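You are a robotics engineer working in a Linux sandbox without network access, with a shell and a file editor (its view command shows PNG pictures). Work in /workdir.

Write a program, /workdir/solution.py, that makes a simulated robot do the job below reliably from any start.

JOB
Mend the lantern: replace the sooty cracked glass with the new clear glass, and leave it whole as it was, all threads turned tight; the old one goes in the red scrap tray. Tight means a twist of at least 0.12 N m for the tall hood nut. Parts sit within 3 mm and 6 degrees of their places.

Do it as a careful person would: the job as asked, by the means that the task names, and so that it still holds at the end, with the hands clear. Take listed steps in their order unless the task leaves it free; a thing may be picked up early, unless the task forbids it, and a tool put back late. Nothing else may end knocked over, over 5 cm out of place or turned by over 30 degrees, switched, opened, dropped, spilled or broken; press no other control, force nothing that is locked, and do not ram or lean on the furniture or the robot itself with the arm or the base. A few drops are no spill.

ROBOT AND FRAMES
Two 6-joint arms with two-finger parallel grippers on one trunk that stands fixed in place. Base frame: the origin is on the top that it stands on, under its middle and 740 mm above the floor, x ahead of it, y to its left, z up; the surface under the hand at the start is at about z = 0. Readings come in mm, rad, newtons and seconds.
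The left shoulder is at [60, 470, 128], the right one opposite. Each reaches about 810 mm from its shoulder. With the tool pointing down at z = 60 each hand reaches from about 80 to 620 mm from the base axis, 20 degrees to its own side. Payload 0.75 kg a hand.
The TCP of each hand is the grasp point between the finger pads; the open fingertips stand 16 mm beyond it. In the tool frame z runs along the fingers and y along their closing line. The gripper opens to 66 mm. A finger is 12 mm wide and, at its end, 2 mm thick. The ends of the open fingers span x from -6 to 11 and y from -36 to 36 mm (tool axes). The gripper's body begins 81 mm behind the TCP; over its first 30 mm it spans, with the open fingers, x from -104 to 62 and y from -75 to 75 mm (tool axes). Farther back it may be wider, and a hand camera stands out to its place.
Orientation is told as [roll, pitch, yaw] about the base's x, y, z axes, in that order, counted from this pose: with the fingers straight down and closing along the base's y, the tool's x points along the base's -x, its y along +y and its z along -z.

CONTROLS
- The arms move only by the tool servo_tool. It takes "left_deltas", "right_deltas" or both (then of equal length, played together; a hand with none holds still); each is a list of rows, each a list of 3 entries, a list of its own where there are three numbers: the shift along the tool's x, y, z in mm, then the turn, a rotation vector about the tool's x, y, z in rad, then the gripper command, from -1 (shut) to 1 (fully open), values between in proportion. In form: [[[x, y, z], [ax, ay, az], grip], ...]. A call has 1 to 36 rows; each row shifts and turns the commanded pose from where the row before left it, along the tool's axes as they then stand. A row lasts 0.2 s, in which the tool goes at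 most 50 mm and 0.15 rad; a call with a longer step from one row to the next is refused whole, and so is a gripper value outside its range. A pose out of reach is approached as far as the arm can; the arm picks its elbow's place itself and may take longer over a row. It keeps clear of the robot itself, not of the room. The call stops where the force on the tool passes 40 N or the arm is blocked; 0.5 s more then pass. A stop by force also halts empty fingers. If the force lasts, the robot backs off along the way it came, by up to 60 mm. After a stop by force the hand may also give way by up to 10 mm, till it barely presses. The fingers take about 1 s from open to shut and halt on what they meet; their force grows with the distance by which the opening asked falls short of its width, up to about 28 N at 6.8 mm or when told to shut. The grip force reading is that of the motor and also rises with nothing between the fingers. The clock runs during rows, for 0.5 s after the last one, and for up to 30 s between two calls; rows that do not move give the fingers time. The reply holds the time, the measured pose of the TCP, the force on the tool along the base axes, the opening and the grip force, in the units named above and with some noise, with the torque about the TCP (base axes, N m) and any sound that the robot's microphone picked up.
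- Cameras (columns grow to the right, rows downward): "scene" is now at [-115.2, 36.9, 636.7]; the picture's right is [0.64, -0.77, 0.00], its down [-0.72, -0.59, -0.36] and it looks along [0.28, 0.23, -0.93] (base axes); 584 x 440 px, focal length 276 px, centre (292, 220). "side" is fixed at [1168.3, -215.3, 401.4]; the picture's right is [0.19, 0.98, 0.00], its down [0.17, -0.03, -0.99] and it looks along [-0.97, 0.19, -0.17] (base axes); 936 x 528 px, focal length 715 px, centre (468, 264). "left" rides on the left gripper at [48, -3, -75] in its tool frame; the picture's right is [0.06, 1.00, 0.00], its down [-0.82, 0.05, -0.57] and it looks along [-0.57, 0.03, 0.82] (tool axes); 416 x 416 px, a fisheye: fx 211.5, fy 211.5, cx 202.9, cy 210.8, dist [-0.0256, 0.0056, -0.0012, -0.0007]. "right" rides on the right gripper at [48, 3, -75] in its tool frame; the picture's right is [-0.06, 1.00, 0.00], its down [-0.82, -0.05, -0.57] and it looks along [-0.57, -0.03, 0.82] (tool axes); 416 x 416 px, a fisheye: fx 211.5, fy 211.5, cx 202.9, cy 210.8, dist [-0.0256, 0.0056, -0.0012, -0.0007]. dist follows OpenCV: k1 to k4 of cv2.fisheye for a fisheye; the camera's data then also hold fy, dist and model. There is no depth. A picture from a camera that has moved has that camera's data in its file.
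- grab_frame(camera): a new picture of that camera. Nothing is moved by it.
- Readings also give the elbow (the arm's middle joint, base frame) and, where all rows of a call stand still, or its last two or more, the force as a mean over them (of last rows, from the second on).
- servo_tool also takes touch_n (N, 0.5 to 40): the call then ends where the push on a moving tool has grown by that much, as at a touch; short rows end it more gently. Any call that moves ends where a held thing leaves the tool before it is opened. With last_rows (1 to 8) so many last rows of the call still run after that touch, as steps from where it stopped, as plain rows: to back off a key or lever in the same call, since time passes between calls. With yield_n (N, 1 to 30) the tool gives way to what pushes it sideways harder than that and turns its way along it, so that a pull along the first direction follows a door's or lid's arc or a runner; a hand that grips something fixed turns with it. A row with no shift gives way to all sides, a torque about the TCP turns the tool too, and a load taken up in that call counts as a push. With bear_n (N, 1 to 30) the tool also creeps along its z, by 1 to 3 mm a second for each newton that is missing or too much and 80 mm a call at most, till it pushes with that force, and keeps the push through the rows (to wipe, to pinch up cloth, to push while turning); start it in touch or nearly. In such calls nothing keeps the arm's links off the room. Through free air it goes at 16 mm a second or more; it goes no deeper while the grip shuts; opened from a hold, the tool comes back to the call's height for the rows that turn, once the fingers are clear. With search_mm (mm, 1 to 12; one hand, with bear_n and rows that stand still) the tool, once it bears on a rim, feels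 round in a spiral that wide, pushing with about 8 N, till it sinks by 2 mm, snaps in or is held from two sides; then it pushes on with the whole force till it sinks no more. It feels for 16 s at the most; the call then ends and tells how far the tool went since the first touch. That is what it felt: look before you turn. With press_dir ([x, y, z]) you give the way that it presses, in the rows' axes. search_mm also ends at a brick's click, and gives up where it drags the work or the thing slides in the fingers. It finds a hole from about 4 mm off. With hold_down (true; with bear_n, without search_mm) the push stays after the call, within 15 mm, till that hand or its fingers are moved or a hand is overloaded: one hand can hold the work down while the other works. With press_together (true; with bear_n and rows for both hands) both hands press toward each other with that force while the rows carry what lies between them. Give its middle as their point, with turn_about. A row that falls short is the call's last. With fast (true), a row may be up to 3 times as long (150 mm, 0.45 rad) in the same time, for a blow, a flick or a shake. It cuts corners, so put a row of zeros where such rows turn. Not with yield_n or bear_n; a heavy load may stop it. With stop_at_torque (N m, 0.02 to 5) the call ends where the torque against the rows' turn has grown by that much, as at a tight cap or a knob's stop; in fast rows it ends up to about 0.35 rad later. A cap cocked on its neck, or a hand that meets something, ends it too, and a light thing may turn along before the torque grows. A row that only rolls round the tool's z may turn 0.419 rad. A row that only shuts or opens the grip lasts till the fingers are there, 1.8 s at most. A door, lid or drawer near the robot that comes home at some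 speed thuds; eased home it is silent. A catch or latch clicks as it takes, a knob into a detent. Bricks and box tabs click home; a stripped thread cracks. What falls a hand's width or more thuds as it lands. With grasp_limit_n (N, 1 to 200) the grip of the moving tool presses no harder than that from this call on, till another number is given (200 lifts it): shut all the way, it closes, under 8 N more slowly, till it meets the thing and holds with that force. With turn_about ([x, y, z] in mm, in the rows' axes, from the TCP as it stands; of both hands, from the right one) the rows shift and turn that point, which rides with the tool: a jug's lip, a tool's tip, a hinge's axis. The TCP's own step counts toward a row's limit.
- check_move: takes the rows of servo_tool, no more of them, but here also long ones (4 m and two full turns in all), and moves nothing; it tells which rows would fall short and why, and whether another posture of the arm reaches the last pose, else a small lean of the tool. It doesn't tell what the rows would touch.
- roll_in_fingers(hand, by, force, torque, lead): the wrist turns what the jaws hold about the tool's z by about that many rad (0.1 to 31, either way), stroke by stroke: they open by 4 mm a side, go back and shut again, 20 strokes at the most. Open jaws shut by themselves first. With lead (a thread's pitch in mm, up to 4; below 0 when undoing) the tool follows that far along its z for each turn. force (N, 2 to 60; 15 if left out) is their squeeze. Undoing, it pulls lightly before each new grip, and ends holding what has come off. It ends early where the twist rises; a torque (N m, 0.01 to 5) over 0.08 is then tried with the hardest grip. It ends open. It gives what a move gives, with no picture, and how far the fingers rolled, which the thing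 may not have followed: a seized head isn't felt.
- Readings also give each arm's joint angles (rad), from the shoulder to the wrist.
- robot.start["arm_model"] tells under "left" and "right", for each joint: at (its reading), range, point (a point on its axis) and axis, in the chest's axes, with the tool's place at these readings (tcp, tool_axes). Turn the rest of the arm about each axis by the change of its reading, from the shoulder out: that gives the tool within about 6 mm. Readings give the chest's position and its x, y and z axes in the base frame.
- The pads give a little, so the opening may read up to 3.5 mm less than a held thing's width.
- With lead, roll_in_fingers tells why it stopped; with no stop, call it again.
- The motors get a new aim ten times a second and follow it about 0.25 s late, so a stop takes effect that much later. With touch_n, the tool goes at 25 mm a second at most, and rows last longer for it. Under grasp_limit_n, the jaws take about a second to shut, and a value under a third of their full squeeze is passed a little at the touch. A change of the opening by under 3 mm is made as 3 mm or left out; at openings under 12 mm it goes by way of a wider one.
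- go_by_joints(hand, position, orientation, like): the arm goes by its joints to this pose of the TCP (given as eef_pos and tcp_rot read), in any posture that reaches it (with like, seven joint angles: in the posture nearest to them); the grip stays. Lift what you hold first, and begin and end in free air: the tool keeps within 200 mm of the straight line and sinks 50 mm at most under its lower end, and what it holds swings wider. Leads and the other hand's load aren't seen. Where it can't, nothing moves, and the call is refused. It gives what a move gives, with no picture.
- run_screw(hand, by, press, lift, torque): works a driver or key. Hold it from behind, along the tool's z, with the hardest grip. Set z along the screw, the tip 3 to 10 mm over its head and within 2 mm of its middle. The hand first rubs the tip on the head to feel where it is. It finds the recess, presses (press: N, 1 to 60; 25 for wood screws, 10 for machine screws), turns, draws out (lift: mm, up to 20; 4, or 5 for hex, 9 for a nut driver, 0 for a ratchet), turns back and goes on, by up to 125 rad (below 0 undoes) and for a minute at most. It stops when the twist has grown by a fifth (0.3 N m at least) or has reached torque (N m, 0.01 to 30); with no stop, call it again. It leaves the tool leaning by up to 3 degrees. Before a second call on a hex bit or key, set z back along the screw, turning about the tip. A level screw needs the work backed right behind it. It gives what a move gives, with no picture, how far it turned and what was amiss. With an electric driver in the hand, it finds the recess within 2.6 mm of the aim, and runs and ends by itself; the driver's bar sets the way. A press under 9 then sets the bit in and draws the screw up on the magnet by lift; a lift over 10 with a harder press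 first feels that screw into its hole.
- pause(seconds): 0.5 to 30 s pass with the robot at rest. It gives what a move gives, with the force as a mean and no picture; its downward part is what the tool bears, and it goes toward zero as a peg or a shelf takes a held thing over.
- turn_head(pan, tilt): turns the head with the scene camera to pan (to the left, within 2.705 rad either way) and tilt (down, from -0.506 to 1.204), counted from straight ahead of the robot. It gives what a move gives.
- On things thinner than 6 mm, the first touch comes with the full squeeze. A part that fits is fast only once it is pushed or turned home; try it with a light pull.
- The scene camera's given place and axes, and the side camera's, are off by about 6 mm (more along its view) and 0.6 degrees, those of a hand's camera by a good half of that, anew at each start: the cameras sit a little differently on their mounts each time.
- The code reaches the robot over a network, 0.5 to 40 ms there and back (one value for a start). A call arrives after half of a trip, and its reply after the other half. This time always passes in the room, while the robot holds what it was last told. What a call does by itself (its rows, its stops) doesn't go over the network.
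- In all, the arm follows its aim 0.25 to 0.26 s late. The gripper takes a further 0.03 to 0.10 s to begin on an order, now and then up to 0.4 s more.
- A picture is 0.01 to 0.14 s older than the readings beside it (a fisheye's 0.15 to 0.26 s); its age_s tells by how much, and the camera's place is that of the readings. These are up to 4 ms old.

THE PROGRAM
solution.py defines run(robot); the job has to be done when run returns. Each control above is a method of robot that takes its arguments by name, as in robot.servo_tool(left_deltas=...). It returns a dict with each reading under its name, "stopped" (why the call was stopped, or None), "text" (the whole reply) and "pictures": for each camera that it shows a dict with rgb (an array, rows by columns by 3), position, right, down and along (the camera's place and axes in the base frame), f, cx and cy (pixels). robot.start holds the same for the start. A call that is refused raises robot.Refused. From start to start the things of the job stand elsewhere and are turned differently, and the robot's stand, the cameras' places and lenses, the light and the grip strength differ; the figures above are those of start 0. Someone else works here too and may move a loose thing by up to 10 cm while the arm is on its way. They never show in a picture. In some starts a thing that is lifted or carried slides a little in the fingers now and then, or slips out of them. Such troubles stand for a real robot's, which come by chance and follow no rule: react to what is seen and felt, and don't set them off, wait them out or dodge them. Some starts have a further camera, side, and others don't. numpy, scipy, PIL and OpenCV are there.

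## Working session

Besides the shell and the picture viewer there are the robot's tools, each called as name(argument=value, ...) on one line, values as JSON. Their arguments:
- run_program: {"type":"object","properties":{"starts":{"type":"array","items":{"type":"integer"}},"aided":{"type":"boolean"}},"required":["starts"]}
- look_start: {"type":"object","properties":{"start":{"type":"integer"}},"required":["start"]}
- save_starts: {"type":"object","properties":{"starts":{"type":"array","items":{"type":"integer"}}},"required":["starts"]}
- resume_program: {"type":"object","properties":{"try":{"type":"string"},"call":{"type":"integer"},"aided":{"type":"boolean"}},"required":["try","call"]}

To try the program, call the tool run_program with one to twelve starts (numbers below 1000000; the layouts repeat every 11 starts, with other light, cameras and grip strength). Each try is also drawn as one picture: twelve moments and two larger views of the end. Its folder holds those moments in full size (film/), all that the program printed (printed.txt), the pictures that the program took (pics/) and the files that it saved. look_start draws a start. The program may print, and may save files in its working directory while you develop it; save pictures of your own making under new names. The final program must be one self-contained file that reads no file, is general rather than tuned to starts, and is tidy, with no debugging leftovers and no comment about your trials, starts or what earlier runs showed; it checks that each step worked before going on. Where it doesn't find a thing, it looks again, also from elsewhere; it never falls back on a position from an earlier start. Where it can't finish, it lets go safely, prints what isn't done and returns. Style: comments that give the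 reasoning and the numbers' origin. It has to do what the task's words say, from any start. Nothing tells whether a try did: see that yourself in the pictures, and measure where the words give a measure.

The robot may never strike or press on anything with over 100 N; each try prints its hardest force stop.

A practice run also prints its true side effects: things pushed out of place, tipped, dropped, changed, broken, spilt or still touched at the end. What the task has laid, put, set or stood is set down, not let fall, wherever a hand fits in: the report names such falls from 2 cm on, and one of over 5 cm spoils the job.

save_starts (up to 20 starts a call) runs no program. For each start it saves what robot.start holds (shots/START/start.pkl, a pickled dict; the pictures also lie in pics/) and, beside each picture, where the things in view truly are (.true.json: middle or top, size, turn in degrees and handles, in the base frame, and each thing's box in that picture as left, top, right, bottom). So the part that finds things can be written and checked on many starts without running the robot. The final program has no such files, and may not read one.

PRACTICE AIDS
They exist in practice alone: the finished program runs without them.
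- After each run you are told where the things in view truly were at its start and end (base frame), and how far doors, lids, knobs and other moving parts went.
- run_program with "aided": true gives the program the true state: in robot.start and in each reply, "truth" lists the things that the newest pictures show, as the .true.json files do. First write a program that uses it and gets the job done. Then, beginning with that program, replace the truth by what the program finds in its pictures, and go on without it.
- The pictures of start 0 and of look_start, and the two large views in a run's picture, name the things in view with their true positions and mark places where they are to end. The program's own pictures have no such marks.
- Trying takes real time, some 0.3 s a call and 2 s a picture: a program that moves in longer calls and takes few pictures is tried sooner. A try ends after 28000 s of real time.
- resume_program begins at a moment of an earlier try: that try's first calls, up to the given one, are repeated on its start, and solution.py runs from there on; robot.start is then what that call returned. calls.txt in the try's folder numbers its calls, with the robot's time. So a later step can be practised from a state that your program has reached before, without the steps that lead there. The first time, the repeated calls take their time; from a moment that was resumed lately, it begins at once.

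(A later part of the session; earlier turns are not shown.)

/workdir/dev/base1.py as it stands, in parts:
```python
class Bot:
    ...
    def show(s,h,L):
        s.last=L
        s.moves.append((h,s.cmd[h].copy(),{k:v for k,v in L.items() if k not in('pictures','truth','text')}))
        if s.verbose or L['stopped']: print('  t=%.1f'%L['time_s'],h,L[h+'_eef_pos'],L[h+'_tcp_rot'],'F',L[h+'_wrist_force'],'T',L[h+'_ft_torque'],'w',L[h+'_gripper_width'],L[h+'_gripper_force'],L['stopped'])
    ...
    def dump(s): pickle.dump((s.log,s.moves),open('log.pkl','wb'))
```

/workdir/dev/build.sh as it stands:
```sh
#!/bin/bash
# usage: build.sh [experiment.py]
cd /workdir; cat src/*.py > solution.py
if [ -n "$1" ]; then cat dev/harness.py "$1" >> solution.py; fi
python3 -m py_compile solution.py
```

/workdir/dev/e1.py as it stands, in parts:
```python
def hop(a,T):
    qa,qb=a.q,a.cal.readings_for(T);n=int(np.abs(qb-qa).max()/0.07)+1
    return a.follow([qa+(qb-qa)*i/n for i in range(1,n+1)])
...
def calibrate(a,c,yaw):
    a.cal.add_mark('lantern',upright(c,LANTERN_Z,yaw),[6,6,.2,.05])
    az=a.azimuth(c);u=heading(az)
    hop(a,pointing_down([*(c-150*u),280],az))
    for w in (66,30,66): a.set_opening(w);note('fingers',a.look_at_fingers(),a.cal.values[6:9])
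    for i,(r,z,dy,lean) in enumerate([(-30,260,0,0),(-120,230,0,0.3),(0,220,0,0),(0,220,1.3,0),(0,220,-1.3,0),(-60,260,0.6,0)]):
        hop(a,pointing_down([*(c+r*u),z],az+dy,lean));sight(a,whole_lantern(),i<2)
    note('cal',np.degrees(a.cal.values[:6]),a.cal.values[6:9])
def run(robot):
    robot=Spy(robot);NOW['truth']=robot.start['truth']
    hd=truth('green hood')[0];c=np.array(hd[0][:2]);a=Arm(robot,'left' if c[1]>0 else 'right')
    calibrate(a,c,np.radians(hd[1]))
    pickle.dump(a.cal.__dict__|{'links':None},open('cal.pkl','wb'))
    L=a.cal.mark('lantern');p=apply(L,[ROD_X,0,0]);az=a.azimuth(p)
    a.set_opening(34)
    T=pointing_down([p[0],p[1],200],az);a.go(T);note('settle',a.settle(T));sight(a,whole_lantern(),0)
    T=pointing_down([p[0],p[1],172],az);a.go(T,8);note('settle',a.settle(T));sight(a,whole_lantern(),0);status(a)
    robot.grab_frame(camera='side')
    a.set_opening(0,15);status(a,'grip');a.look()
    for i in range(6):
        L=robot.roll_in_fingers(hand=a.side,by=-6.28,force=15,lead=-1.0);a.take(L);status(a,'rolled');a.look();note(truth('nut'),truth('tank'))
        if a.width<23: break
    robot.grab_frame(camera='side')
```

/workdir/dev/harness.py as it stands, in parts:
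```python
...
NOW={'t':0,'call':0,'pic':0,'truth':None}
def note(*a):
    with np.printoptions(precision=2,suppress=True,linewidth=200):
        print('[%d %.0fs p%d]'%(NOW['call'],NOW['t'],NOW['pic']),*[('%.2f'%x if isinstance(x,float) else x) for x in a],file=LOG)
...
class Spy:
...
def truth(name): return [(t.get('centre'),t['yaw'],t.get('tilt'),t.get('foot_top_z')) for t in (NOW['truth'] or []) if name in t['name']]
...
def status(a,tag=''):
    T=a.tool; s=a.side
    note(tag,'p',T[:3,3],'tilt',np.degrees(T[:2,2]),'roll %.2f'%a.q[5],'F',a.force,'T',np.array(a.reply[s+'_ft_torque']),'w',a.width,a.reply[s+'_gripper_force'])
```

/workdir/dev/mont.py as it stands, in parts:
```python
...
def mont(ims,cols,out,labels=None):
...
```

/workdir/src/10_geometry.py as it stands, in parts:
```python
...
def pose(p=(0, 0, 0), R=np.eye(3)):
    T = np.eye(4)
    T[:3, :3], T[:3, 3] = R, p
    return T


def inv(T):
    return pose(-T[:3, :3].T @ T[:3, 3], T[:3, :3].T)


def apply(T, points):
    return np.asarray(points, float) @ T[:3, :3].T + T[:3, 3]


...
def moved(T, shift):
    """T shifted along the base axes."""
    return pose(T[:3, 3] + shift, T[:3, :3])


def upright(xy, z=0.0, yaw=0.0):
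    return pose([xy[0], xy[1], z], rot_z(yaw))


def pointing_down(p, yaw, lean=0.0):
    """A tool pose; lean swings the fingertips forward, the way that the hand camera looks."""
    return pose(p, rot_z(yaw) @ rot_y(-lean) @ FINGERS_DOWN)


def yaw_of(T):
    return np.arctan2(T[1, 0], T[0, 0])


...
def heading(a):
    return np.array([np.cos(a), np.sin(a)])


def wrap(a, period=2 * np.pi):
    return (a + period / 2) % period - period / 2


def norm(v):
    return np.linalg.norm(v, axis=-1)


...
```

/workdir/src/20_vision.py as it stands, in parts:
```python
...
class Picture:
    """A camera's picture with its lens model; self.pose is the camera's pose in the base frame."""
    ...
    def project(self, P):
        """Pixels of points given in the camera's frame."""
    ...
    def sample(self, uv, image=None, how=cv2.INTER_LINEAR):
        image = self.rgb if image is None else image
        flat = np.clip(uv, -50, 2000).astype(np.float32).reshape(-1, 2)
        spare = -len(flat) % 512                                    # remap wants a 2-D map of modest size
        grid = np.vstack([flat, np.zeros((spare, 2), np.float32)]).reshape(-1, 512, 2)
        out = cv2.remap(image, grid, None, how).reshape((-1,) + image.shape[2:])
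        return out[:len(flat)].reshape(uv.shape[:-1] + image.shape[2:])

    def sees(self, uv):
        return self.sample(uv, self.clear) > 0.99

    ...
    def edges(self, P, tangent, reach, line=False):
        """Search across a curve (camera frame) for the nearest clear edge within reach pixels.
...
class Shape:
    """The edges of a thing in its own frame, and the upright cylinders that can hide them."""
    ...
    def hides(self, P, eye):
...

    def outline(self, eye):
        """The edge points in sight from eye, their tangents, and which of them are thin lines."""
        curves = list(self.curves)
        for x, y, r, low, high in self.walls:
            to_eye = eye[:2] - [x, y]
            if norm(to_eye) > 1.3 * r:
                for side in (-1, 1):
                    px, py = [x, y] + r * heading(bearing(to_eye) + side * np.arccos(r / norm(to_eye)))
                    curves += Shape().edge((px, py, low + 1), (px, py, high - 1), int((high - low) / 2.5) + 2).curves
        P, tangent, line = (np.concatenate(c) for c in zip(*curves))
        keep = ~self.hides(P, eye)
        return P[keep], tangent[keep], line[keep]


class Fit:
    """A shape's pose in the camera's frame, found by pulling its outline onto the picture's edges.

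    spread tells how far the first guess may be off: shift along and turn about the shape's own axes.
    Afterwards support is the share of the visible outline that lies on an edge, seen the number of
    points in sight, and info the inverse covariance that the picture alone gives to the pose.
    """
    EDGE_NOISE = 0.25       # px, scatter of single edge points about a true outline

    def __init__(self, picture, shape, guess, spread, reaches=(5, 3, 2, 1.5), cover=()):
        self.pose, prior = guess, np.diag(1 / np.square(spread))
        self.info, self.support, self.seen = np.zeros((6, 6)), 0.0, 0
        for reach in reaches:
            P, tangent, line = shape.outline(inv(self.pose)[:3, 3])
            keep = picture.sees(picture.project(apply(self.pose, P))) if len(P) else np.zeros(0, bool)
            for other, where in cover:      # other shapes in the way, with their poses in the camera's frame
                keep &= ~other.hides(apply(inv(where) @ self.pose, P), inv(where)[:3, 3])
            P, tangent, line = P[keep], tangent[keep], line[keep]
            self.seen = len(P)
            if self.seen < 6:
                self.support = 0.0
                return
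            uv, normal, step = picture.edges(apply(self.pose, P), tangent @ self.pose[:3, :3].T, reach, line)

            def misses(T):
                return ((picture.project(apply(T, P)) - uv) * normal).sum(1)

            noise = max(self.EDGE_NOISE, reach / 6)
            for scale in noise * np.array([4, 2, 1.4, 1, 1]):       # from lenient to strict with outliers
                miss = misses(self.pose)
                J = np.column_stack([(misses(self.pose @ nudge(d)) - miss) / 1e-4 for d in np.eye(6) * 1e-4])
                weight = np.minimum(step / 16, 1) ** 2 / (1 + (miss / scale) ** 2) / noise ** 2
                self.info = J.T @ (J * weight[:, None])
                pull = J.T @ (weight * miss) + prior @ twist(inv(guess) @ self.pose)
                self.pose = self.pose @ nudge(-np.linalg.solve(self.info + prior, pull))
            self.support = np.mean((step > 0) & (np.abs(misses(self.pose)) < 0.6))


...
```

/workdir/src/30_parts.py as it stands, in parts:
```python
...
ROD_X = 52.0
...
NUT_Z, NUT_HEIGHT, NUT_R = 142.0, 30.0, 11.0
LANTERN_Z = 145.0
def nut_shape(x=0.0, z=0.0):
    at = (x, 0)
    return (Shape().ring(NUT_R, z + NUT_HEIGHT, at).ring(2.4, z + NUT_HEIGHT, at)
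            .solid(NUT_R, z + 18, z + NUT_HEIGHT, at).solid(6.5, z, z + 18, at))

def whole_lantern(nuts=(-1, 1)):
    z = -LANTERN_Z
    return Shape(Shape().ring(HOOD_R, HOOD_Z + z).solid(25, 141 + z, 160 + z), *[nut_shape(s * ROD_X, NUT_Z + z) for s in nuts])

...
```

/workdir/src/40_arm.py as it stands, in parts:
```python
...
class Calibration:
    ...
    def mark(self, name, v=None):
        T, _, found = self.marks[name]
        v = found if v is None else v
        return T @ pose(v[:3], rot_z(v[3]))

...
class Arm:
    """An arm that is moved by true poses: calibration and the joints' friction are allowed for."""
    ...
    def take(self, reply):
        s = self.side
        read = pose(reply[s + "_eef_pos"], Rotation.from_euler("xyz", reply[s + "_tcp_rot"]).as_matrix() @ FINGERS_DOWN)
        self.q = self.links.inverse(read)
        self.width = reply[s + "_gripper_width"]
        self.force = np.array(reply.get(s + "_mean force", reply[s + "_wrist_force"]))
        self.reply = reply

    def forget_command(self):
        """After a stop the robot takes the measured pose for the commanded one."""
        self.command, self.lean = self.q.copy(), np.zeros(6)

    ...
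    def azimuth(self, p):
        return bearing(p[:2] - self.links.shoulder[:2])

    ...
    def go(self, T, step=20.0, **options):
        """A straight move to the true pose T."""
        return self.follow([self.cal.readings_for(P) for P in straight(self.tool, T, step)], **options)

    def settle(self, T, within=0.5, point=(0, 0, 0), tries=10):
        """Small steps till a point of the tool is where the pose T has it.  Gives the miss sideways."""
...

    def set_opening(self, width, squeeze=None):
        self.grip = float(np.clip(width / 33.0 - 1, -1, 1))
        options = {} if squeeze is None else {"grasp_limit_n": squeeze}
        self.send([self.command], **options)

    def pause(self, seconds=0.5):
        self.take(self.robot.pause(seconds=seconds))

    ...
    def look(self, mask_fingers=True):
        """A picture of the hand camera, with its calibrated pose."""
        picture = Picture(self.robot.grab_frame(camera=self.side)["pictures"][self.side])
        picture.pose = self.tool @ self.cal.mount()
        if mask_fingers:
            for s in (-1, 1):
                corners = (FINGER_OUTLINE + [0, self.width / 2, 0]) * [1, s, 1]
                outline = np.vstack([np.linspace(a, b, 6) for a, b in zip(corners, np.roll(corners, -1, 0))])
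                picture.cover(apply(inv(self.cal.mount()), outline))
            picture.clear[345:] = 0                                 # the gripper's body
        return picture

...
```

```bash
cd /workdir; cat > dev/show.py <<'E'
# usage: show.py run cols scale crop(x0,y0,x1,y1 or -) n n n ...
import sys,pickle,glob,numpy as np,cv2
sys.path.insert(0,'/workdir/dev');from mont import mont
run=glob.glob('/workdir/runs/'+sys.argv[1]+'*')[0] if not sys.argv[1].count('_') else '/workdir/runs/'+sys.argv[1].replace('_','_start')
cols,k=int(sys.argv[2]),float(sys.argv[3]);cr=[0,0,416,416] if sys.argv[4]=='-' else list(map(int,sys.argv[4].split(',')))
ns=[]
for a in sys.argv[5:]: ns+=list(range(int(a.split('-')[0]),int(a.split('-')[-1])+1))
ims=[]
for n in ns:
    r=pickle.load(open(f'{run}/pic{n:03d}.pkl','rb'))['rgb'][cr[1]:cr[3],cr[0]:cr[2]]
    ims.append(cv2.resize((255*(r/255)**0.8).astype(np.uint8),None,fx=k,fy=k,interpolation=cv2.INTER_CUBIC if k>1 else cv2.INTER_AREA))
mont(ims,cols,'/workdir/dev/m.png',ns)
E
python3 dev/show.py 005 4 2.4 120,90,290,260 11 12 13 18; python3 - <<'E'
import cv2,glob,numpy as np
fs=sorted(glob.glob('/workdir/runs/005*/pics/*side.png'))[1:]
a=cv2.imread('/workdir/dev/m.png')
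z=np.hstack([cv2.resize(cv2.imread(f)[200:340,520:724],None,fx=4,fy=4,interpolation=cv2.INTER_CUBIC) for f in fs])
cv2.imwrite('/workdir/dev/m.png',np.vstack([a,z]))
E
```

```text
(no output)
```

View /workdir/dev/m.png

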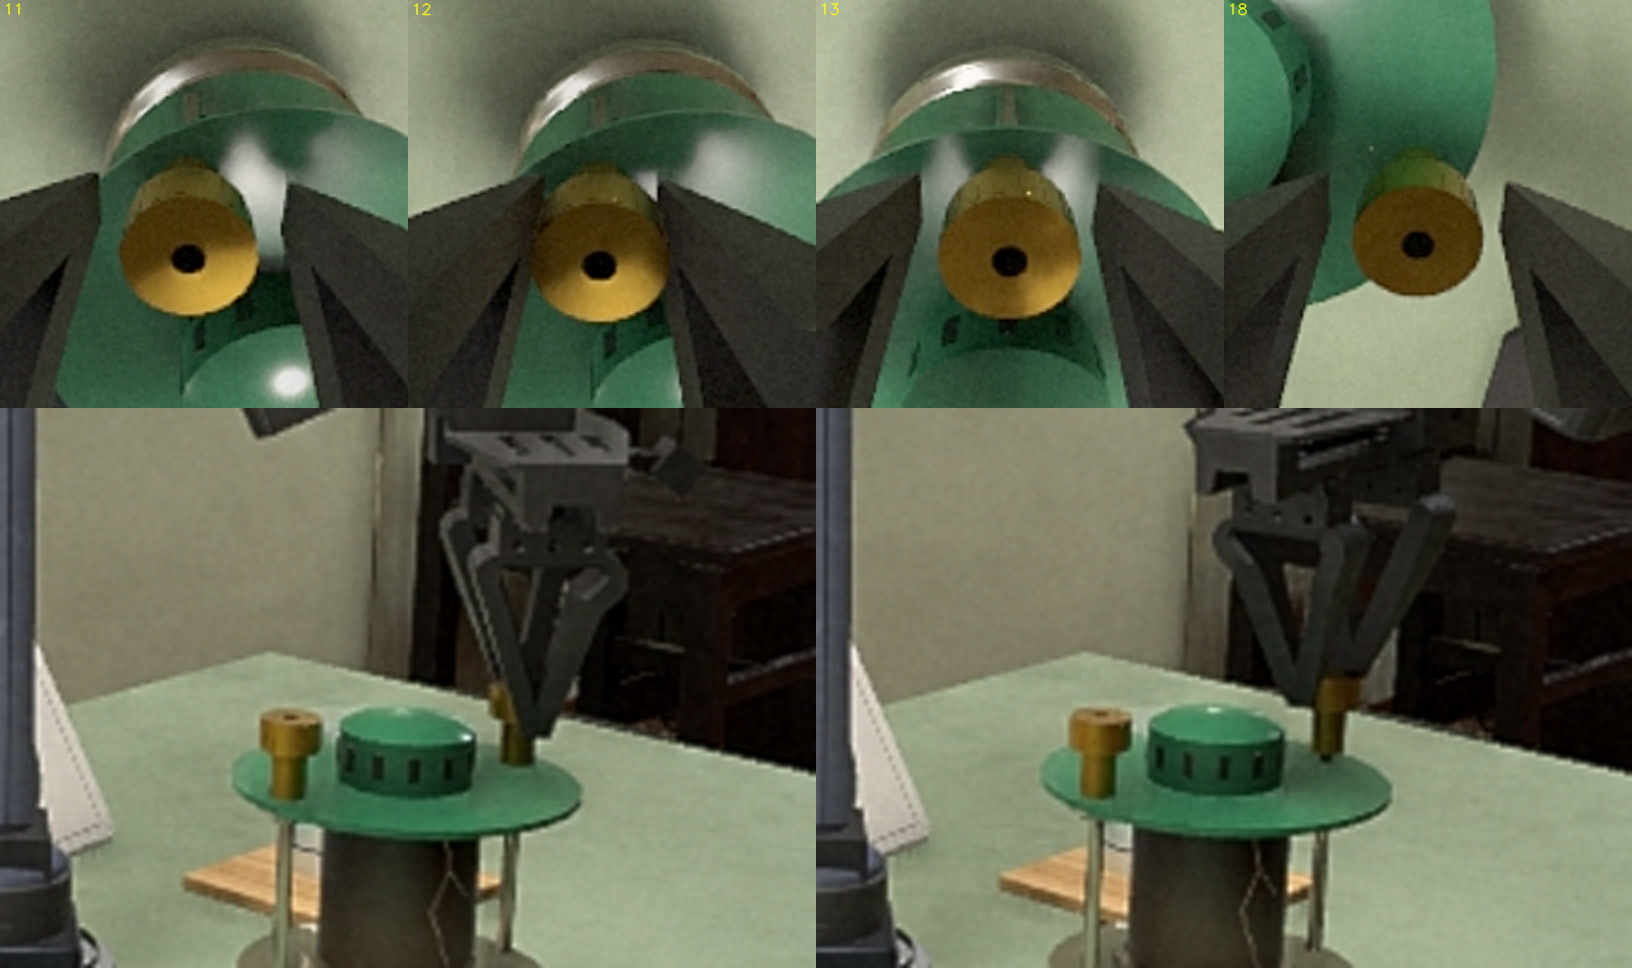

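```bash
cd /workdir; python3 - <<'E'
s=open('src/40_arm.py').read()
s=s.replace('''    def set_opening(self''','''    def roll(self, angle, rate=0.4, **options):
        """Turn the wrist alone, about the tool's z, by rate a row at the most."""
        n = int(np.ceil(abs(angle) / rate))
        rows = [[[0, 0, 0], [0, 0, angle / n], self.grip]] * n
        for i in range(0, n, 36):
            self.take(self.robot.servo_tool(**{self.side + "_deltas": rows[i:i + 36]}, **options))
            if self.reply["stopped"]:
                self.forget_command()
                return self.reply["stopped"]
        self.command = self.command + np.r_[np.zeros(5), self.links.sign * angle]
        self.lean = np.r_[self.lean[:5], np.sign(self.links.sign * angle)]
        return None

    def set_opening(self''')
open('src/40_arm.py','w').write(s)
s=open('dev/e1.py').read()
open('dev/elib.py','w').write(s[:s.index('def run(')]+'''
def relook(a,shape,guess=None):
    pic=a.look();L=a.cal.mark('lantern') if guess is None else guess
    f=Fit(pic,shape,inv(pic.pose)@L,[2,2,1,.01,.01,.03],(5,3,2,1.5))
    return pic,f,pic.pose@f.pose
''')
E
cat dev/elib.py > dev/e2.py; cat >> dev/e2.py <<'E'
def run(robot):
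    robot=Spy(robot);NOW['truth']=robot.start['truth']
    hd=truth('green hood')[0];c=np.array(hd[0][:2]);a=Arm(robot,'left' if c[1]>0 else 'right')
    calibrate(a,c,np.radians(hd[1]))
    pickle.dump(a.cal.__dict__|{'links':None},open('cal.pkl','wb'))
    L=a.cal.mark('lantern');p=apply(L,[ROD_X,0,0]);az=a.azimuth(p);rise=0
    a.set_opening(32)
    S=2.7
    T=pointing_down([p[0],p[1],200],az);a.go(T);a.roll(S)
    T=pointing_down([p[0],p[1],176],az-S);a.go(T,8)
    nut=pose([ROD_X,0,NUT_Z-LANTERN_Z])
    for i in range(13):
        pic,f,L=relook(a,whole_lantern((-1,)),L)
        g=Fit(pic,nut_shape(),f.pose@moved(nut,[0,0,rise]),[.3,.3,1.5,.005,.005,.005],(3,2,1.5))
        N=pic.pose@g.pose;rise=(inv(f.pose)@g.pose)[2,3]-nut[2,3]
        p=apply(N,[0,0,30]);T=pointing_down(p+[0,0,4],az-S)
        m=a.settle(T,0.4,(0,0,8))
        note(i,'sup',f.support,g.support,'rise',rise,'N',N[:3,3],'miss',m,[t[0]+[t[1],t[2]] for t in truth('nut')],truth('tank')[0][:3])
        a.set_opening(0,15 if i==0 else 10);status(a,'grip')
        if i==0:
            for k in range(6): a.roll(-0.05);status(a,'break')
            a.roll(-2*S+0.3)
        else: a.roll(-2*S)
        status(a,'turned');rise+=0.69
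        a.set_opening(32);a.roll(2*S)
        if i>8: robot.grab_frame(camera='side')
E
dev/build.sh dev/e2.py
```

```text
(no output)
```

run_program(starts=[3], aided=true)

```text
start 3: the program ran to its end; ended at 216 s after 169 calls; force stops 0; side effects: none; picture: runs/006_start3/film.png
truly, at the start (base frame, mm): lantern tank middle [68.0, 150.0, 75.0], turned 117.0 degrees; new clear glass middle [-241.0, 177.0, 43.0], turned 59.0 degrees; green hood middle [66.0, 149.0, 154.0], turned 117.0 degrees; tall hood nut middle [90.0, 103.0, 157.0], turned 117.0 degrees; tall hood nut middle [42.0, 195.0, 157.0], turned 117.0 degrees; sooty cracked glass middle [66.0, 149.0, 101.0], turned 117.0 degrees; scrap top [239.0, -240.0, 4.0], turned 116.0 degrees; red scrap tray middle [239.0, -240.0, 13.0], turned 116.0 degrees
truly, at the end (base frame, mm): lantern tank middle [59.0, 150.0, 75.0], turned 121.0 degrees; new clear glass middle [-241.0, 177.0, 43.0], turned 59.0 degrees; green hood middle [57.0, 150.0, 154.0], turned 120.0 degrees; tall hood nut middle [84.0, 105.0, 157.0], turned 121.0 degrees; tall hood nut middle [31.0, 194.0, 162.0], turned 170.0 degrees; sooty cracked glass middle [57.0, 150.0, 101.0], turned 120.0 degrees; scrap top [239.0, -240.0, 4.0], turned 116.0 degrees; spare glass board middle [-220.0, 176.0, 4.0], turned 135.0 degrees; lantern leaflet middle [-187.0, -132.0, 133.0], turned 142.0 degrees; red scrap tray middle [239.0, -240.0, 13.0], turned 116.0 degrees
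```

```bash
cd /workdir; tail -n +11 runs/006*/log.txt | cut -c1-230 | sed 's/\.0,/,/g'
```

```text
[16 42s p10] 0 sup 0.88 0.69 rise -0.37 N [ 47.01 197.74 142.44] miss 0.37 [[90, 103, 157, 117, 0], [42, 195, 157, 117, 0]] ([68, 150, 75.0], 117, 0)
[17 43s p10] grip p [ 47.51 197.41 175.37] tilt [-0.16 -0.02] roll -2.66 F [-0.22 -2.09  5.37] T [0.22 0.06 0.04] w 21.30 12.20
[18 44s p10] break p [ 47.6  197.11 175.38] tilt [-0.16 -0.13] roll -2.63 F [-0.2 -2.4  5.3] T [ 0.25  0.05 -0.07] w 21.30 13.10
[19 44s p10] break p [ 47.7  197.2  175.28] tilt [-0.12 -0.05] roll -2.57 F [-0.1  0.   1.2] T [-0.24 -0.06 -0.03] w 21.30 13.00
[20 45s p10] break p [ 47.71 197.31 175.27] tilt [-0.15 -0.07] roll -2.52 F [-1.1  0.5  1.6] T [-0.27 -0.05 -0.13] w 21.30 13.00
[21 46s p10] break p [ 47.71 197.4  175.19] tilt [-0.12 -0.1 ] roll -2.47 F [ 0.  -0.2  3. ] T [ 0.21  0.06 -0.05] w 21.10 12.40
[22 47s p10] break p [ 47.92 197.12 175.07] tilt [-0.21 -0.08] roll -2.41 F [0. 0. 4.] T [ 0.02 -0.14  0.04] w 20.60 15.00
[23 48s p10] break p [ 48.12 197.02 175.07] tilt [-0.2  -0.12] roll -2.37 F [ 1.3 -0.9  3. ] T [ 0.08  0.04 -0.02] w 20.30 14.10
[24 51s p10] turned p [ 45.37 196.83 175.33] tilt [-0.47 -0.12] roll 2.73 F [-1.  -1.   5.6] T [ 0.21  0.03 -0.09] w 19.80 12.90
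[31 59s p11] 1 sup 0.10 0.61 rise 1.97 N [ 46.98 197.33 144.44] miss 0.17 [[89, 103, 157, 117, 0], [41, 196, 158, 39, 0]] ([66, 150, 75.0], 117, 0)
[32 61s p11] grip p [ 46.8  197.1  179.92] tilt [-0.23 -0.44] roll -2.66 F [ 0.02 -2.16 -1.07] T [-0.04 -0.09 -0.04] w 20.30 8.20
[33 64s p11] turned p [ 44.78 197.32 180.89] tilt [-0.52 -0.49] roll 2.74 F [-1.5 -3.  -1.3] T [ 0.22  0.01 -0.03] w 20.00 9.30
[41 73s p12] 2 sup 0.15 0.24 rise 2.31 N [ 45.88 194.74 144.27] miss 0.37 [[88, 103, 157, 117, 0], [41, 196, 158, -8, 0]] ([66, 150, 75.0], 117, 0)
[42 74s p12] grip p [ 46.31 195.08 178.53] tilt [-0.1  -0.52] roll -2.65 F [-0.33 -6.46  1.43] T [ 0.28 -0.08  0.01] w 20.30 8.10
[43 78s p12] turned p [ 44.08 195.3  179.54] tilt [-0.35 -0.77] roll 2.74 F [-1.2 -2.7  0.2] T [-0.28  0.1  -0.01] w 20.20 8.00
[49 85s p13] 3 sup 0.48 0.27 rise 3.33 N [ 39.36 195.81 145.54] miss 0.40 [[86, 103, 157, 116, 0], [40, 196, 159, -59, 0]] ([65, 150, 75.0], 116, 0)
[50 86s p13] grip p [ 39.38 195.59 180.02] tilt [ 0.33 -0.04] roll -2.61 F [ 2.01  4.72 -2.39] T [ 0.07 -0.11 -0.01] w 20.60 8.80
[51 90s p13] turned p [ 34.36 194.63 180.35] tilt [-0.19 -0.1 ] roll 2.78 F [-0.7  1.6 -0.2] T [ 0.2   0.09 -0.03] w 20.50 9.20
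[58 98s p14] 4 sup 0.87 0.78 rise 1.98 N [ 35.53 195.95 145.38] miss 0.39 [[85, 105, 157, 121, 0], [31, 194, 160, -105, 0]] ([59, 150, 75.0], 121, 0)
[59 99s p14] grip p [ 36.33 195.91 179.62] tilt [0.11 0.43] roll -2.61 F [ 0.33  4.24 -1.77] T [-0.17  0.14  0.  ] w 21.40 8.80
[60 102s p14] turned p [ 35.   195.41 180.36] tilt [0.02 0.71] roll 2.78 F [-0.3  1.1 -3.9] T [0.03 0.03 0.03] w 21.40 9.20
[72 114s p15] 5 sup 0.89 0.69 rise 2.59 N [ 34.91 196.12 146.16] miss 1.17 [[85, 105, 157, 121, 0], [31, 194, 160, -157, 0]] ([59, 150, 75.0], 121, 0)
[73 116s p15] grip p [ 35.81 196.4  180.39] tilt [ 0.07 -0.04] roll -2.61 F [-0.24 -6.91  1.7 ] T [ 0.15 -0.04 -0.01] w 21.40 8.90
[74 119s p15] turned p [ 35.7  196.49 180.82] tilt [ 0.18 -0.14] roll 2.78 F [-0.1 -3.6  2.1] T [ 0.25 -0.09 -0.04] w 21.40 8.50
[78 125s p16] 6 sup 0.87 0.63 rise 3.34 N [ 35.25 195.79 147.  ] miss 0.34 [[85, 105, 157, 121, 0], [31, 194, 161, 151, 0]] ([59, 150, 75.0], 121, 0)
[79 126s p16] grip p [ 36.11 195.31 180.52] tilt [0.1  0.42] roll -2.61 F [ 0.    2.73 -1.25] T [ 0.04 -0.05  0.02] w 21.10 7.90
[80 130s p16] turned p [ 34.88 195.21 180.99] tilt [0.05 0.54] roll 2.79 F [-1.   1.9 -0.2] T [ 0.13  0.11 -0.03] w 20.00 8.10
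[85 136s p17] 7 sup 0.89 0.22 rise 4.54 N [ 34.5  195.35 148.37] miss 0.39 [[84, 105, 157, 121, 0], [31, 194, 162, 83, 0]] ([59, 150, 75.0], 121, 0)
[86 138s p17] grip p [ 35.99 194.89 181.72] tilt [0.2  0.46] roll -2.61 F [ 0.   -1.56 -1.15] T [ 0.01 -0.03 -0.03] w 20.30 8.60
[87 141s p17] turned p [ 34.37 196.18 182.1 ] tilt [0.25 0.69] roll 2.79 F [-1.7 -1.3 -0.1] T [ 0.23  0.04 -0.01] w 20.00 10.00
[92 147s p18] 8 sup 0.88 0.65 rise 3.72 N [ 33.56 196.18 147.73] miss 0.31 [[84, 105, 157, 121, 0], [30, 194, 162, 38, 0]] ([58, 150, 75.0], 121, 0)
[93 149s p18] grip p [ 35.09 195.8  182.52] tilt [-0.   -0.34] roll -2.60 F [-0.5  -4.88  0.96] T [ 0.09 -0.07 -0.02] w 20.00 9.30
[94 152s p18] turned p [ 33.67 195.73 182.93] tilt [-0.31 -0.62] roll 2.79 F [ 0.5 -3.   0.4] T [ 0.01  0.07 -0.01] w 20.00 8.60
[105 163s p19] 9 sup 0.88 0.21 rise 3.83 N [ 37.32 196.69 147.76] miss 0.28 [[84, 105, 157, 122, 0], [29, 193, 162, -7, 0]] ([58, 150, 75.0], 122, 0)
[106 165s p19] grip p [ 36.27 196.63 181.75] tilt [-0.16  0.04] roll -2.61 F [-0.65 -3.59 -0.52] T [-0.17 -0.02  0.01] w 20.00 8.90
[107 168s p19] turned p [ 35.79 197.54 182.23] tilt [-0.25  0.15] roll 2.78 F [-2.  -1.7  0.3] T [ 0.11 -0.04 -0.02] w 20.00 9.10
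[119 180s p20] 10 sup 0.90 0.58 rise 3.78 N [ 35.19 197.41 147.86] miss 0.72 [[84, 105, 157, 121, 0], [31, 195, 162, -47, 0]] ([59, 151, 75.0], 120, 0)
[120 181s p20] grip p [ 36.27 198.22 181.28] tilt [-0.13 -0.71] roll -2.61 F [-0.53 -5.87  2.47] T [ 0.24 -0.04  0.05] w 20.00 9.40
[121 184s p20] turned p [ 36.08 198.43 181.27] tilt [-0.21 -0.68] roll 2.79 F [-1.6 -5.1  2.1] T [ 0.24  0.09 -0.03] w 19.80 9.50
[125 190s p21] 11 sup 0.90 0.11 rise 4.86 N [ 38.89 198.32 149.33] miss 0.08 [[84, 105, 157, 121, 0], [31, 195, 162, -95, 0]] ([59, 151, 75.0], 120, 0)
[126 192s p21] grip p [ 39.09 197.44 183.  ] tilt [-0.18  0.43] roll -2.62 F [-0.74  4.05 -1.45] T [-0.09  0.13  0.01] w 20.00 9.00
[127 195s p21] turned p [ 37.39 197.77 183.23] tilt [-0.44  0.66] roll 2.77 F [-2.   3.2  0. ] T [ 0.2  -0.02 -0.01] w 20.00 8.90
[139 207s p22] 12 sup 0.91 0.67 rise 3.35 N [ 36.56 198.42 147.58] miss 0.42 [[84, 105, 157, 120, 0], [33, 196, 162, -144, 0]] ([59, 151, 75.0], 120, 0)
[140 208s p22] grip p [ 37.72 197.42 183.23] tilt [-0.08 -0.36] roll -2.61 F [-0.3  -1.06 -1.6 ] T [ 0.25 -0.05 -0.01] w 20.00 9.20
[141 212s p22] turned p [ 35.67 197.33 183.73] tilt [-0.25 -0.51] roll 2.78 F [-0.6  4.5  1.4] T [ 0.02  0.03 -0.01] w 20.00 9.10
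```

```bash
cd /workdir; python3 dev/show.py 006 4 1.8 80,40,330,290 10 11 12 13 17 19 21 22
```

```text
(no output)
```

View /workdir/dev/m.png

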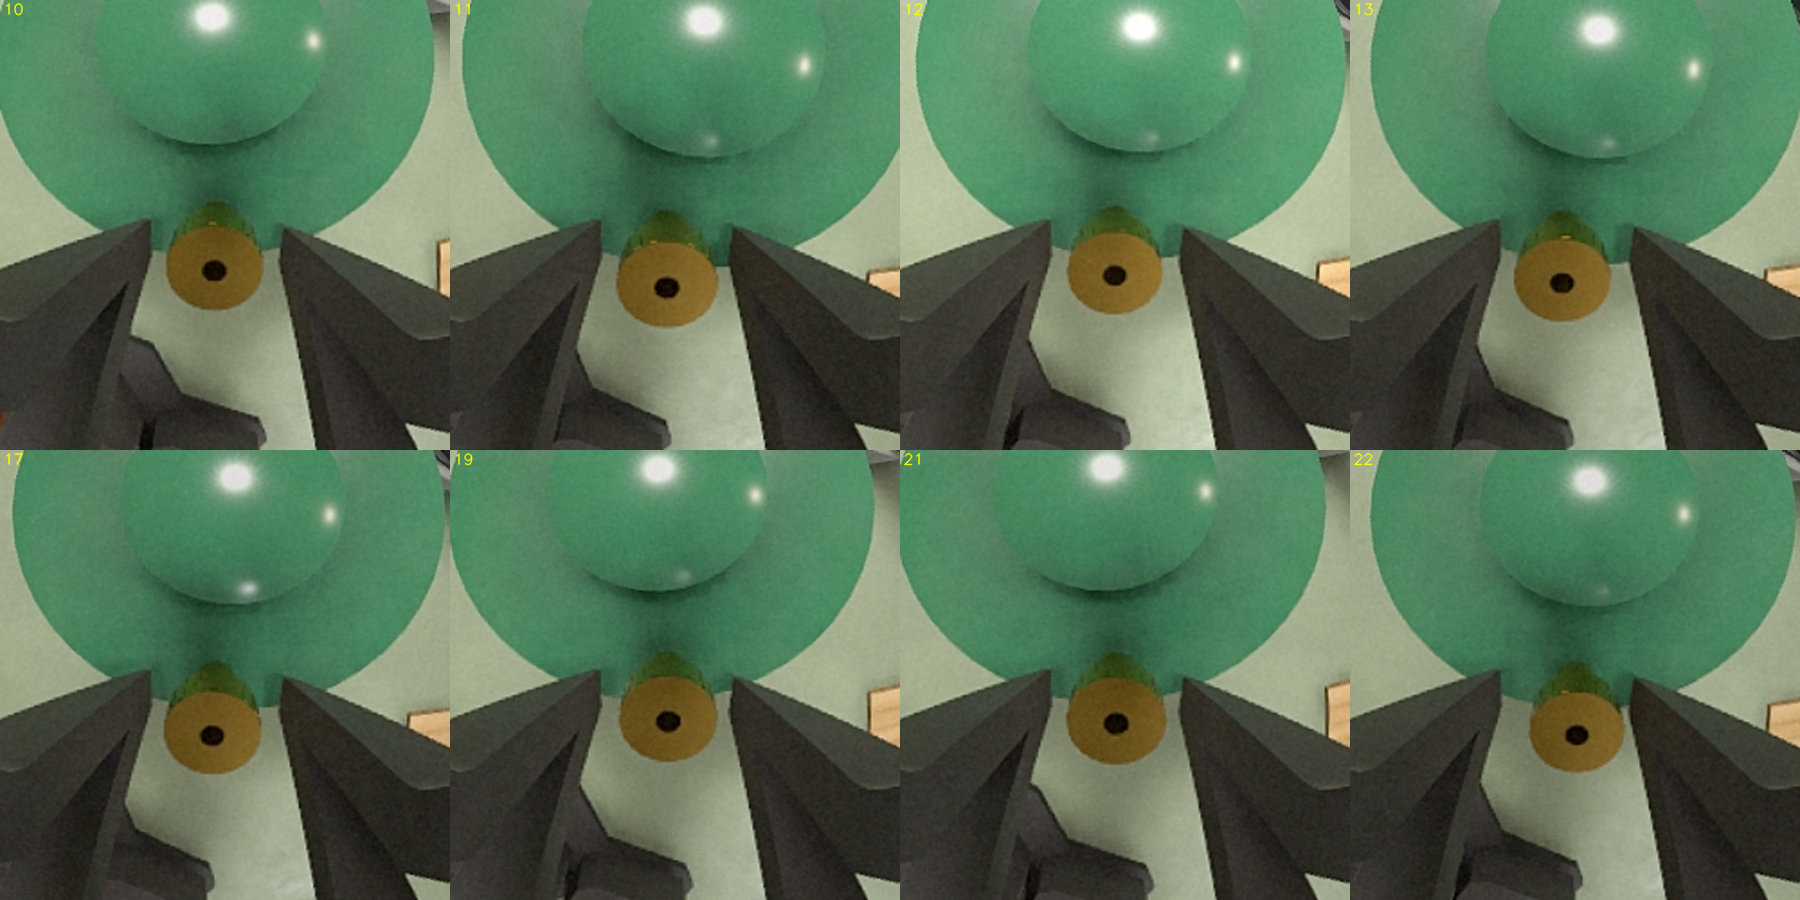

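```bash
cd /workdir; python3 - <<'E'
s=open('src/20_vision.py').read()
s=s.replace('''class Fit:''','''def search(picture, shape, guess, shifts, count=3, cover=()):
    """Of the poses guess + shift (along the shape's axes), those whose outline meets most edges."""
    P, tangent, _ = shape.in_sight(guess, cover)
    thin = max(1, len(P) // 90)
    P, tangent = apply(guess, P[::thin]), tangent[::thin] @ guess[:3, :3].T
    points = P + (shifts @ guess[:3, :3].T)[:, None]
    uv = picture.project(points)
    along = picture.project(points + 0.1 * tangent) - uv
    along /= np.maximum(norm(along), 1e-9)[..., None]
    soft = cv2.GaussianBlur(picture.rgb, (0, 0), 1.0)
    du, dv = (picture.sample(uv, cv2.Sobel(soft, cv2.CV_32F, *d, scale=1 / 8)) for d in ((1, 0), (0, 1)))
    across = norm(du * along[..., 1:] - dv * along[..., :1]) - norm(du * along[..., :1] + dv * along[..., 1:])
    seen = picture.sees(uv)
    score = (seen * across / (np.abs(across) + 8)).sum(1) / np.maximum(seen.sum(1), 0.6 * len(P))
    best = []
    for _ in range(count):
        i = score.argmax()
        best.append(guess @ pose(shifts[i]))
        score[norm(uv - uv[i]).mean(1) < 4] = -1
    return best


def shift_grid(sideways, step, heights=(0,)):
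    g = np.arange(-np.ceil(sideways / step), np.ceil(sideways / step) + 1) * step
    return np.array([(x, y, z) for x in g for y in g for z in heights if np.hypot(x, y) <= sideways + step / 2])


def locate(picture, shape, guess, shifts, spread, cover=(), reaches=(4, 2.5, 1.5)):
    """Search, then fit; the best of a few candidates."""
    fits = [Fit(picture, shape, T, spread, reaches, cover) for T in search(picture, shape, guess, shifts, 3, cover)]
    return max(fits, key=lambda f: f.support * np.sqrt(f.seen))


class Fit:''')
s=s.replace('''    def outline(self, eye):
        """The edge points in sight from eye, their tangents, and which of them are thin lines."""
        curves = list(self.curves)
''','''    def in_sight(self, T, cover=()):
        """The edge points that a camera sees with the shape at T, their tangents, and which are thin lines.

        cover lists other shapes that may be in the way, each with its pose in the camera's frame.
        """
        eye, curves = inv(T)[:3, 3], list(self.curves)
''').replace('''        keep = ~self.hides(P, eye)
''','''        keep = ~self.hides(P, eye)
        for other, where in cover:
            keep &= ~other.hides(apply(inv(where) @ T, P), inv(where)[:3, 3])
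''').replace('''shape.outline(inv(self.pose)[:3, 3])''','shape.in_sight(self.pose, cover)').replace('''            for other, where in cover:      # other shapes in the way, with their poses in the camera's frame
                keep &= ~other.hides(apply(inv(where) @ self.pose, P), inv(where)[:3, 3])
''','')
open('src/20_vision.py','w').write(s)
s=open('src/40_arm.py').read()
s=s.replace('''        picture = Picture(self.robot.grab''','''        self.pause()        # a picture is up to 0.26 s old, and the arm is as late again
        picture = Picture(self.robot.grab''')
open('src/40_arm.py','w').write(s)
E
cat >> dev/elib.py <<'E'
def relook(a,shape,L,side=6):
    pic=a.look()
    f=locate(pic,shape,inv(pic.pose)@L,shift_grid(side,1.2),[2,2,1,.01,.01,.04])
    return pic,f,pic.pose@f.pose
def flat(T,z): return upright(T[:2,3],z,yaw_of(T))
def unscrew(a,L,side,others):
    p=apply(L,[side*ROD_X,0,0]);az=a.azimuth(p);rise=0;S=2.7
    T=pointing_down([p[0],p[1],205],az);hop(a,T);a.set_opening(32);a.roll(S)
    T=pointing_down([p[0],p[1],176],az-S);a.go(T,8)
    nut=pose([side*ROD_X,0,NUT_Z-LANTERN_Z])
    for i in range(8):
        sh=Shape(whole_lantern(others),nut_shape(side*ROD_X,NUT_Z-LANTERN_Z+rise))
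        pic,f,L=relook(a,sh,flat(L,LANTERN_Z))
        g=Fit(pic,nut_shape(),f.pose@moved(nut,[0,0,rise]),[1,1,1,.005,.005,.005],(3,2,1.5))
        N=pic.pose@g.pose
        p=apply(L,[side*ROD_X,0,30+NUT_Z-LANTERN_Z+rise]);T=pointing_down(p+[0,0,3],az-S)
        m=a.settle(T,0.4,(0,0,8))
        note(i,'sup',f.support,g.support,'nut',(inv(f.pose)@g.pose)[:3,3]-nut[:3,3],'L',L[:3,3],'miss',m,[t[0][2] for t in truth('nut')],truth('tank')[0][:3])
        a.set_opening(0,15 if i==0 else 10)
        a.roll(-2*S);rise=min(rise+0.69,5)
        if i<7: a.set_opening(32);a.roll(2*S)
    status(a,'free')
    a.go(moved(a.tool,[0,0,8]),3);status(a,'lift');a.look();note(truth('nut'),truth('tank'))
    a.go(moved(a.tool,[0,0,35]));a.look()
    a.roll(S)
    return L
def put(a,xy,z):
    az=a.azimuth(np.array(xy));hop(a,pointing_down([*xy,230],az))
    T=pointing_down([*xy,z+15],az);a.go(T);a.settle(T,1);status(a,'above');a.look()
    a.go(moved(T,[0,0,-22]),2,touch_n=4);status(a,'touch');a.look()
    a.set_opening(min(66,a.width+14));a.look();status(a,'open')
    a.go(moved(a.tool,[0,0,40]),8);a.look();a.go(pointing_down([*xy,230],az))
E
cat dev/elib.py > dev/e3.py; cat >> dev/e3.py <<'E'
def run(robot):
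    robot=Spy(robot);NOW['truth']=robot.start['truth']
    hd=truth('green hood')[0];c=np.array(hd[0][:2]);a=Arm(robot,'left' if c[1]>0 else 'right')
    calibrate(a,c,np.radians(hd[1]))
    pickle.dump(a.cal.__dict__|{'links':None},open('cal.pkl','wb'))
    L=a.cal.mark('lantern')
    L=unscrew(a,L,1,(-1,));put(a,(230,230),33)
    L=unscrew(a,L,-1,());put(a,(-80,270),33);note(truth('nut'))
    a.set_opening(66)
    az=a.azimuth(L[:3,3]);yaw=az+wrap(yaw_of(L)-az,np.pi)
    T=pointing_down([*L[:2,3],205],yaw);hop(a,T)
    pic,f,L=relook(a,whole_lantern(()),flat(L,LANTERN_Z));note(f.support,L[:3,3])
    T=pointing_down([*L[:2,3],162],yaw);a.go(T,8);a.settle(T);a.look();a.set_opening(0,15);status(a,'hood');a.look()
    for dz in (5,5,10,40): a.go(moved(a.tool,[0,0,dz]),4);status(a,'lift');a.look()
    robot.grab_frame(camera='side')
    put(a,(220,60),23);note(truth('hood'))
    c=L[:2,3];u=heading(az)
    for r,z,dy,lean in [(0,240,0,0),(0,190,yaw-az,0),(0,190,yaw-az+1.57,0),(-110,170,0,0.3),(-130,130,0,0.6)]:
        hop(a,pointing_down([*(c+r*u),z],az+dy,lean));a.look()
    robot.grab_frame(camera='side')
    hop(a,pointing_down([*c,230],az))
    note(NOW['truth']);pickle.dump(L,open('L.pkl','wb'))
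E
dev/build.sh dev/e3.py
```

```text
(no output)
```

run_program(starts=[3], aided=true)

```text
start 3: the program ran to its end; ended at 420 s after 357 calls; force stops 0; side effects: none; picture: runs/007_start3/film.png
truly, at the start (base frame, mm): lantern tank middle [68.0, 150.0, 75.0], turned 117.0 degrees; new clear glass middle [-241.0, 177.0, 43.0], turned 59.0 degrees; green hood middle [66.0, 149.0, 154.0], turned 117.0 degrees; tall hood nut middle [90.0, 103.0, 157.0], turned 117.0 degrees; tall hood nut middle [42.0, 195.0, 157.0], turned 117.0 degrees; sooty cracked glass middle [66.0, 149.0, 101.0], turned 117.0 degrees; scrap top [239.0, -240.0, 4.0], turned 116.0 degrees; red scrap tray middle [239.0, -240.0, 13.0], turned 116.0 degrees
truly, at the end (base frame, mm): lantern tank middle [69.0, 152.0, 75.0], turned 115.0 degrees; new clear glass middle [-241.0, 177.0, 43.0], turned 59.0 degrees; chimney collar middle [67.0, 151.0, 146.0], turned 115.0 degrees; green hood middle [218.0, 59.0, 15.0], turned 112.0 degrees; tall hood nut middle [-85.0, 267.0, 15.0], turned -117.0 degrees; tall hood nut middle [224.0, 230.0, 15.0], turned -78.0 degrees; sooty cracked glass middle [67.0, 151.0, 101.0], turned 115.0 degrees; scrap top [239.0, -240.0, 4.0], turned 116.0 degrees; spare glass board middle [-220.0, 176.0, 4.0], turned 135.0 degrees; red scrap tray middle [239.0, -240.0, 13.0], turned 116.0 degrees; lantern leaflet middle [-187.0, -132.0, 133.0], turned 142.0 degrees
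```

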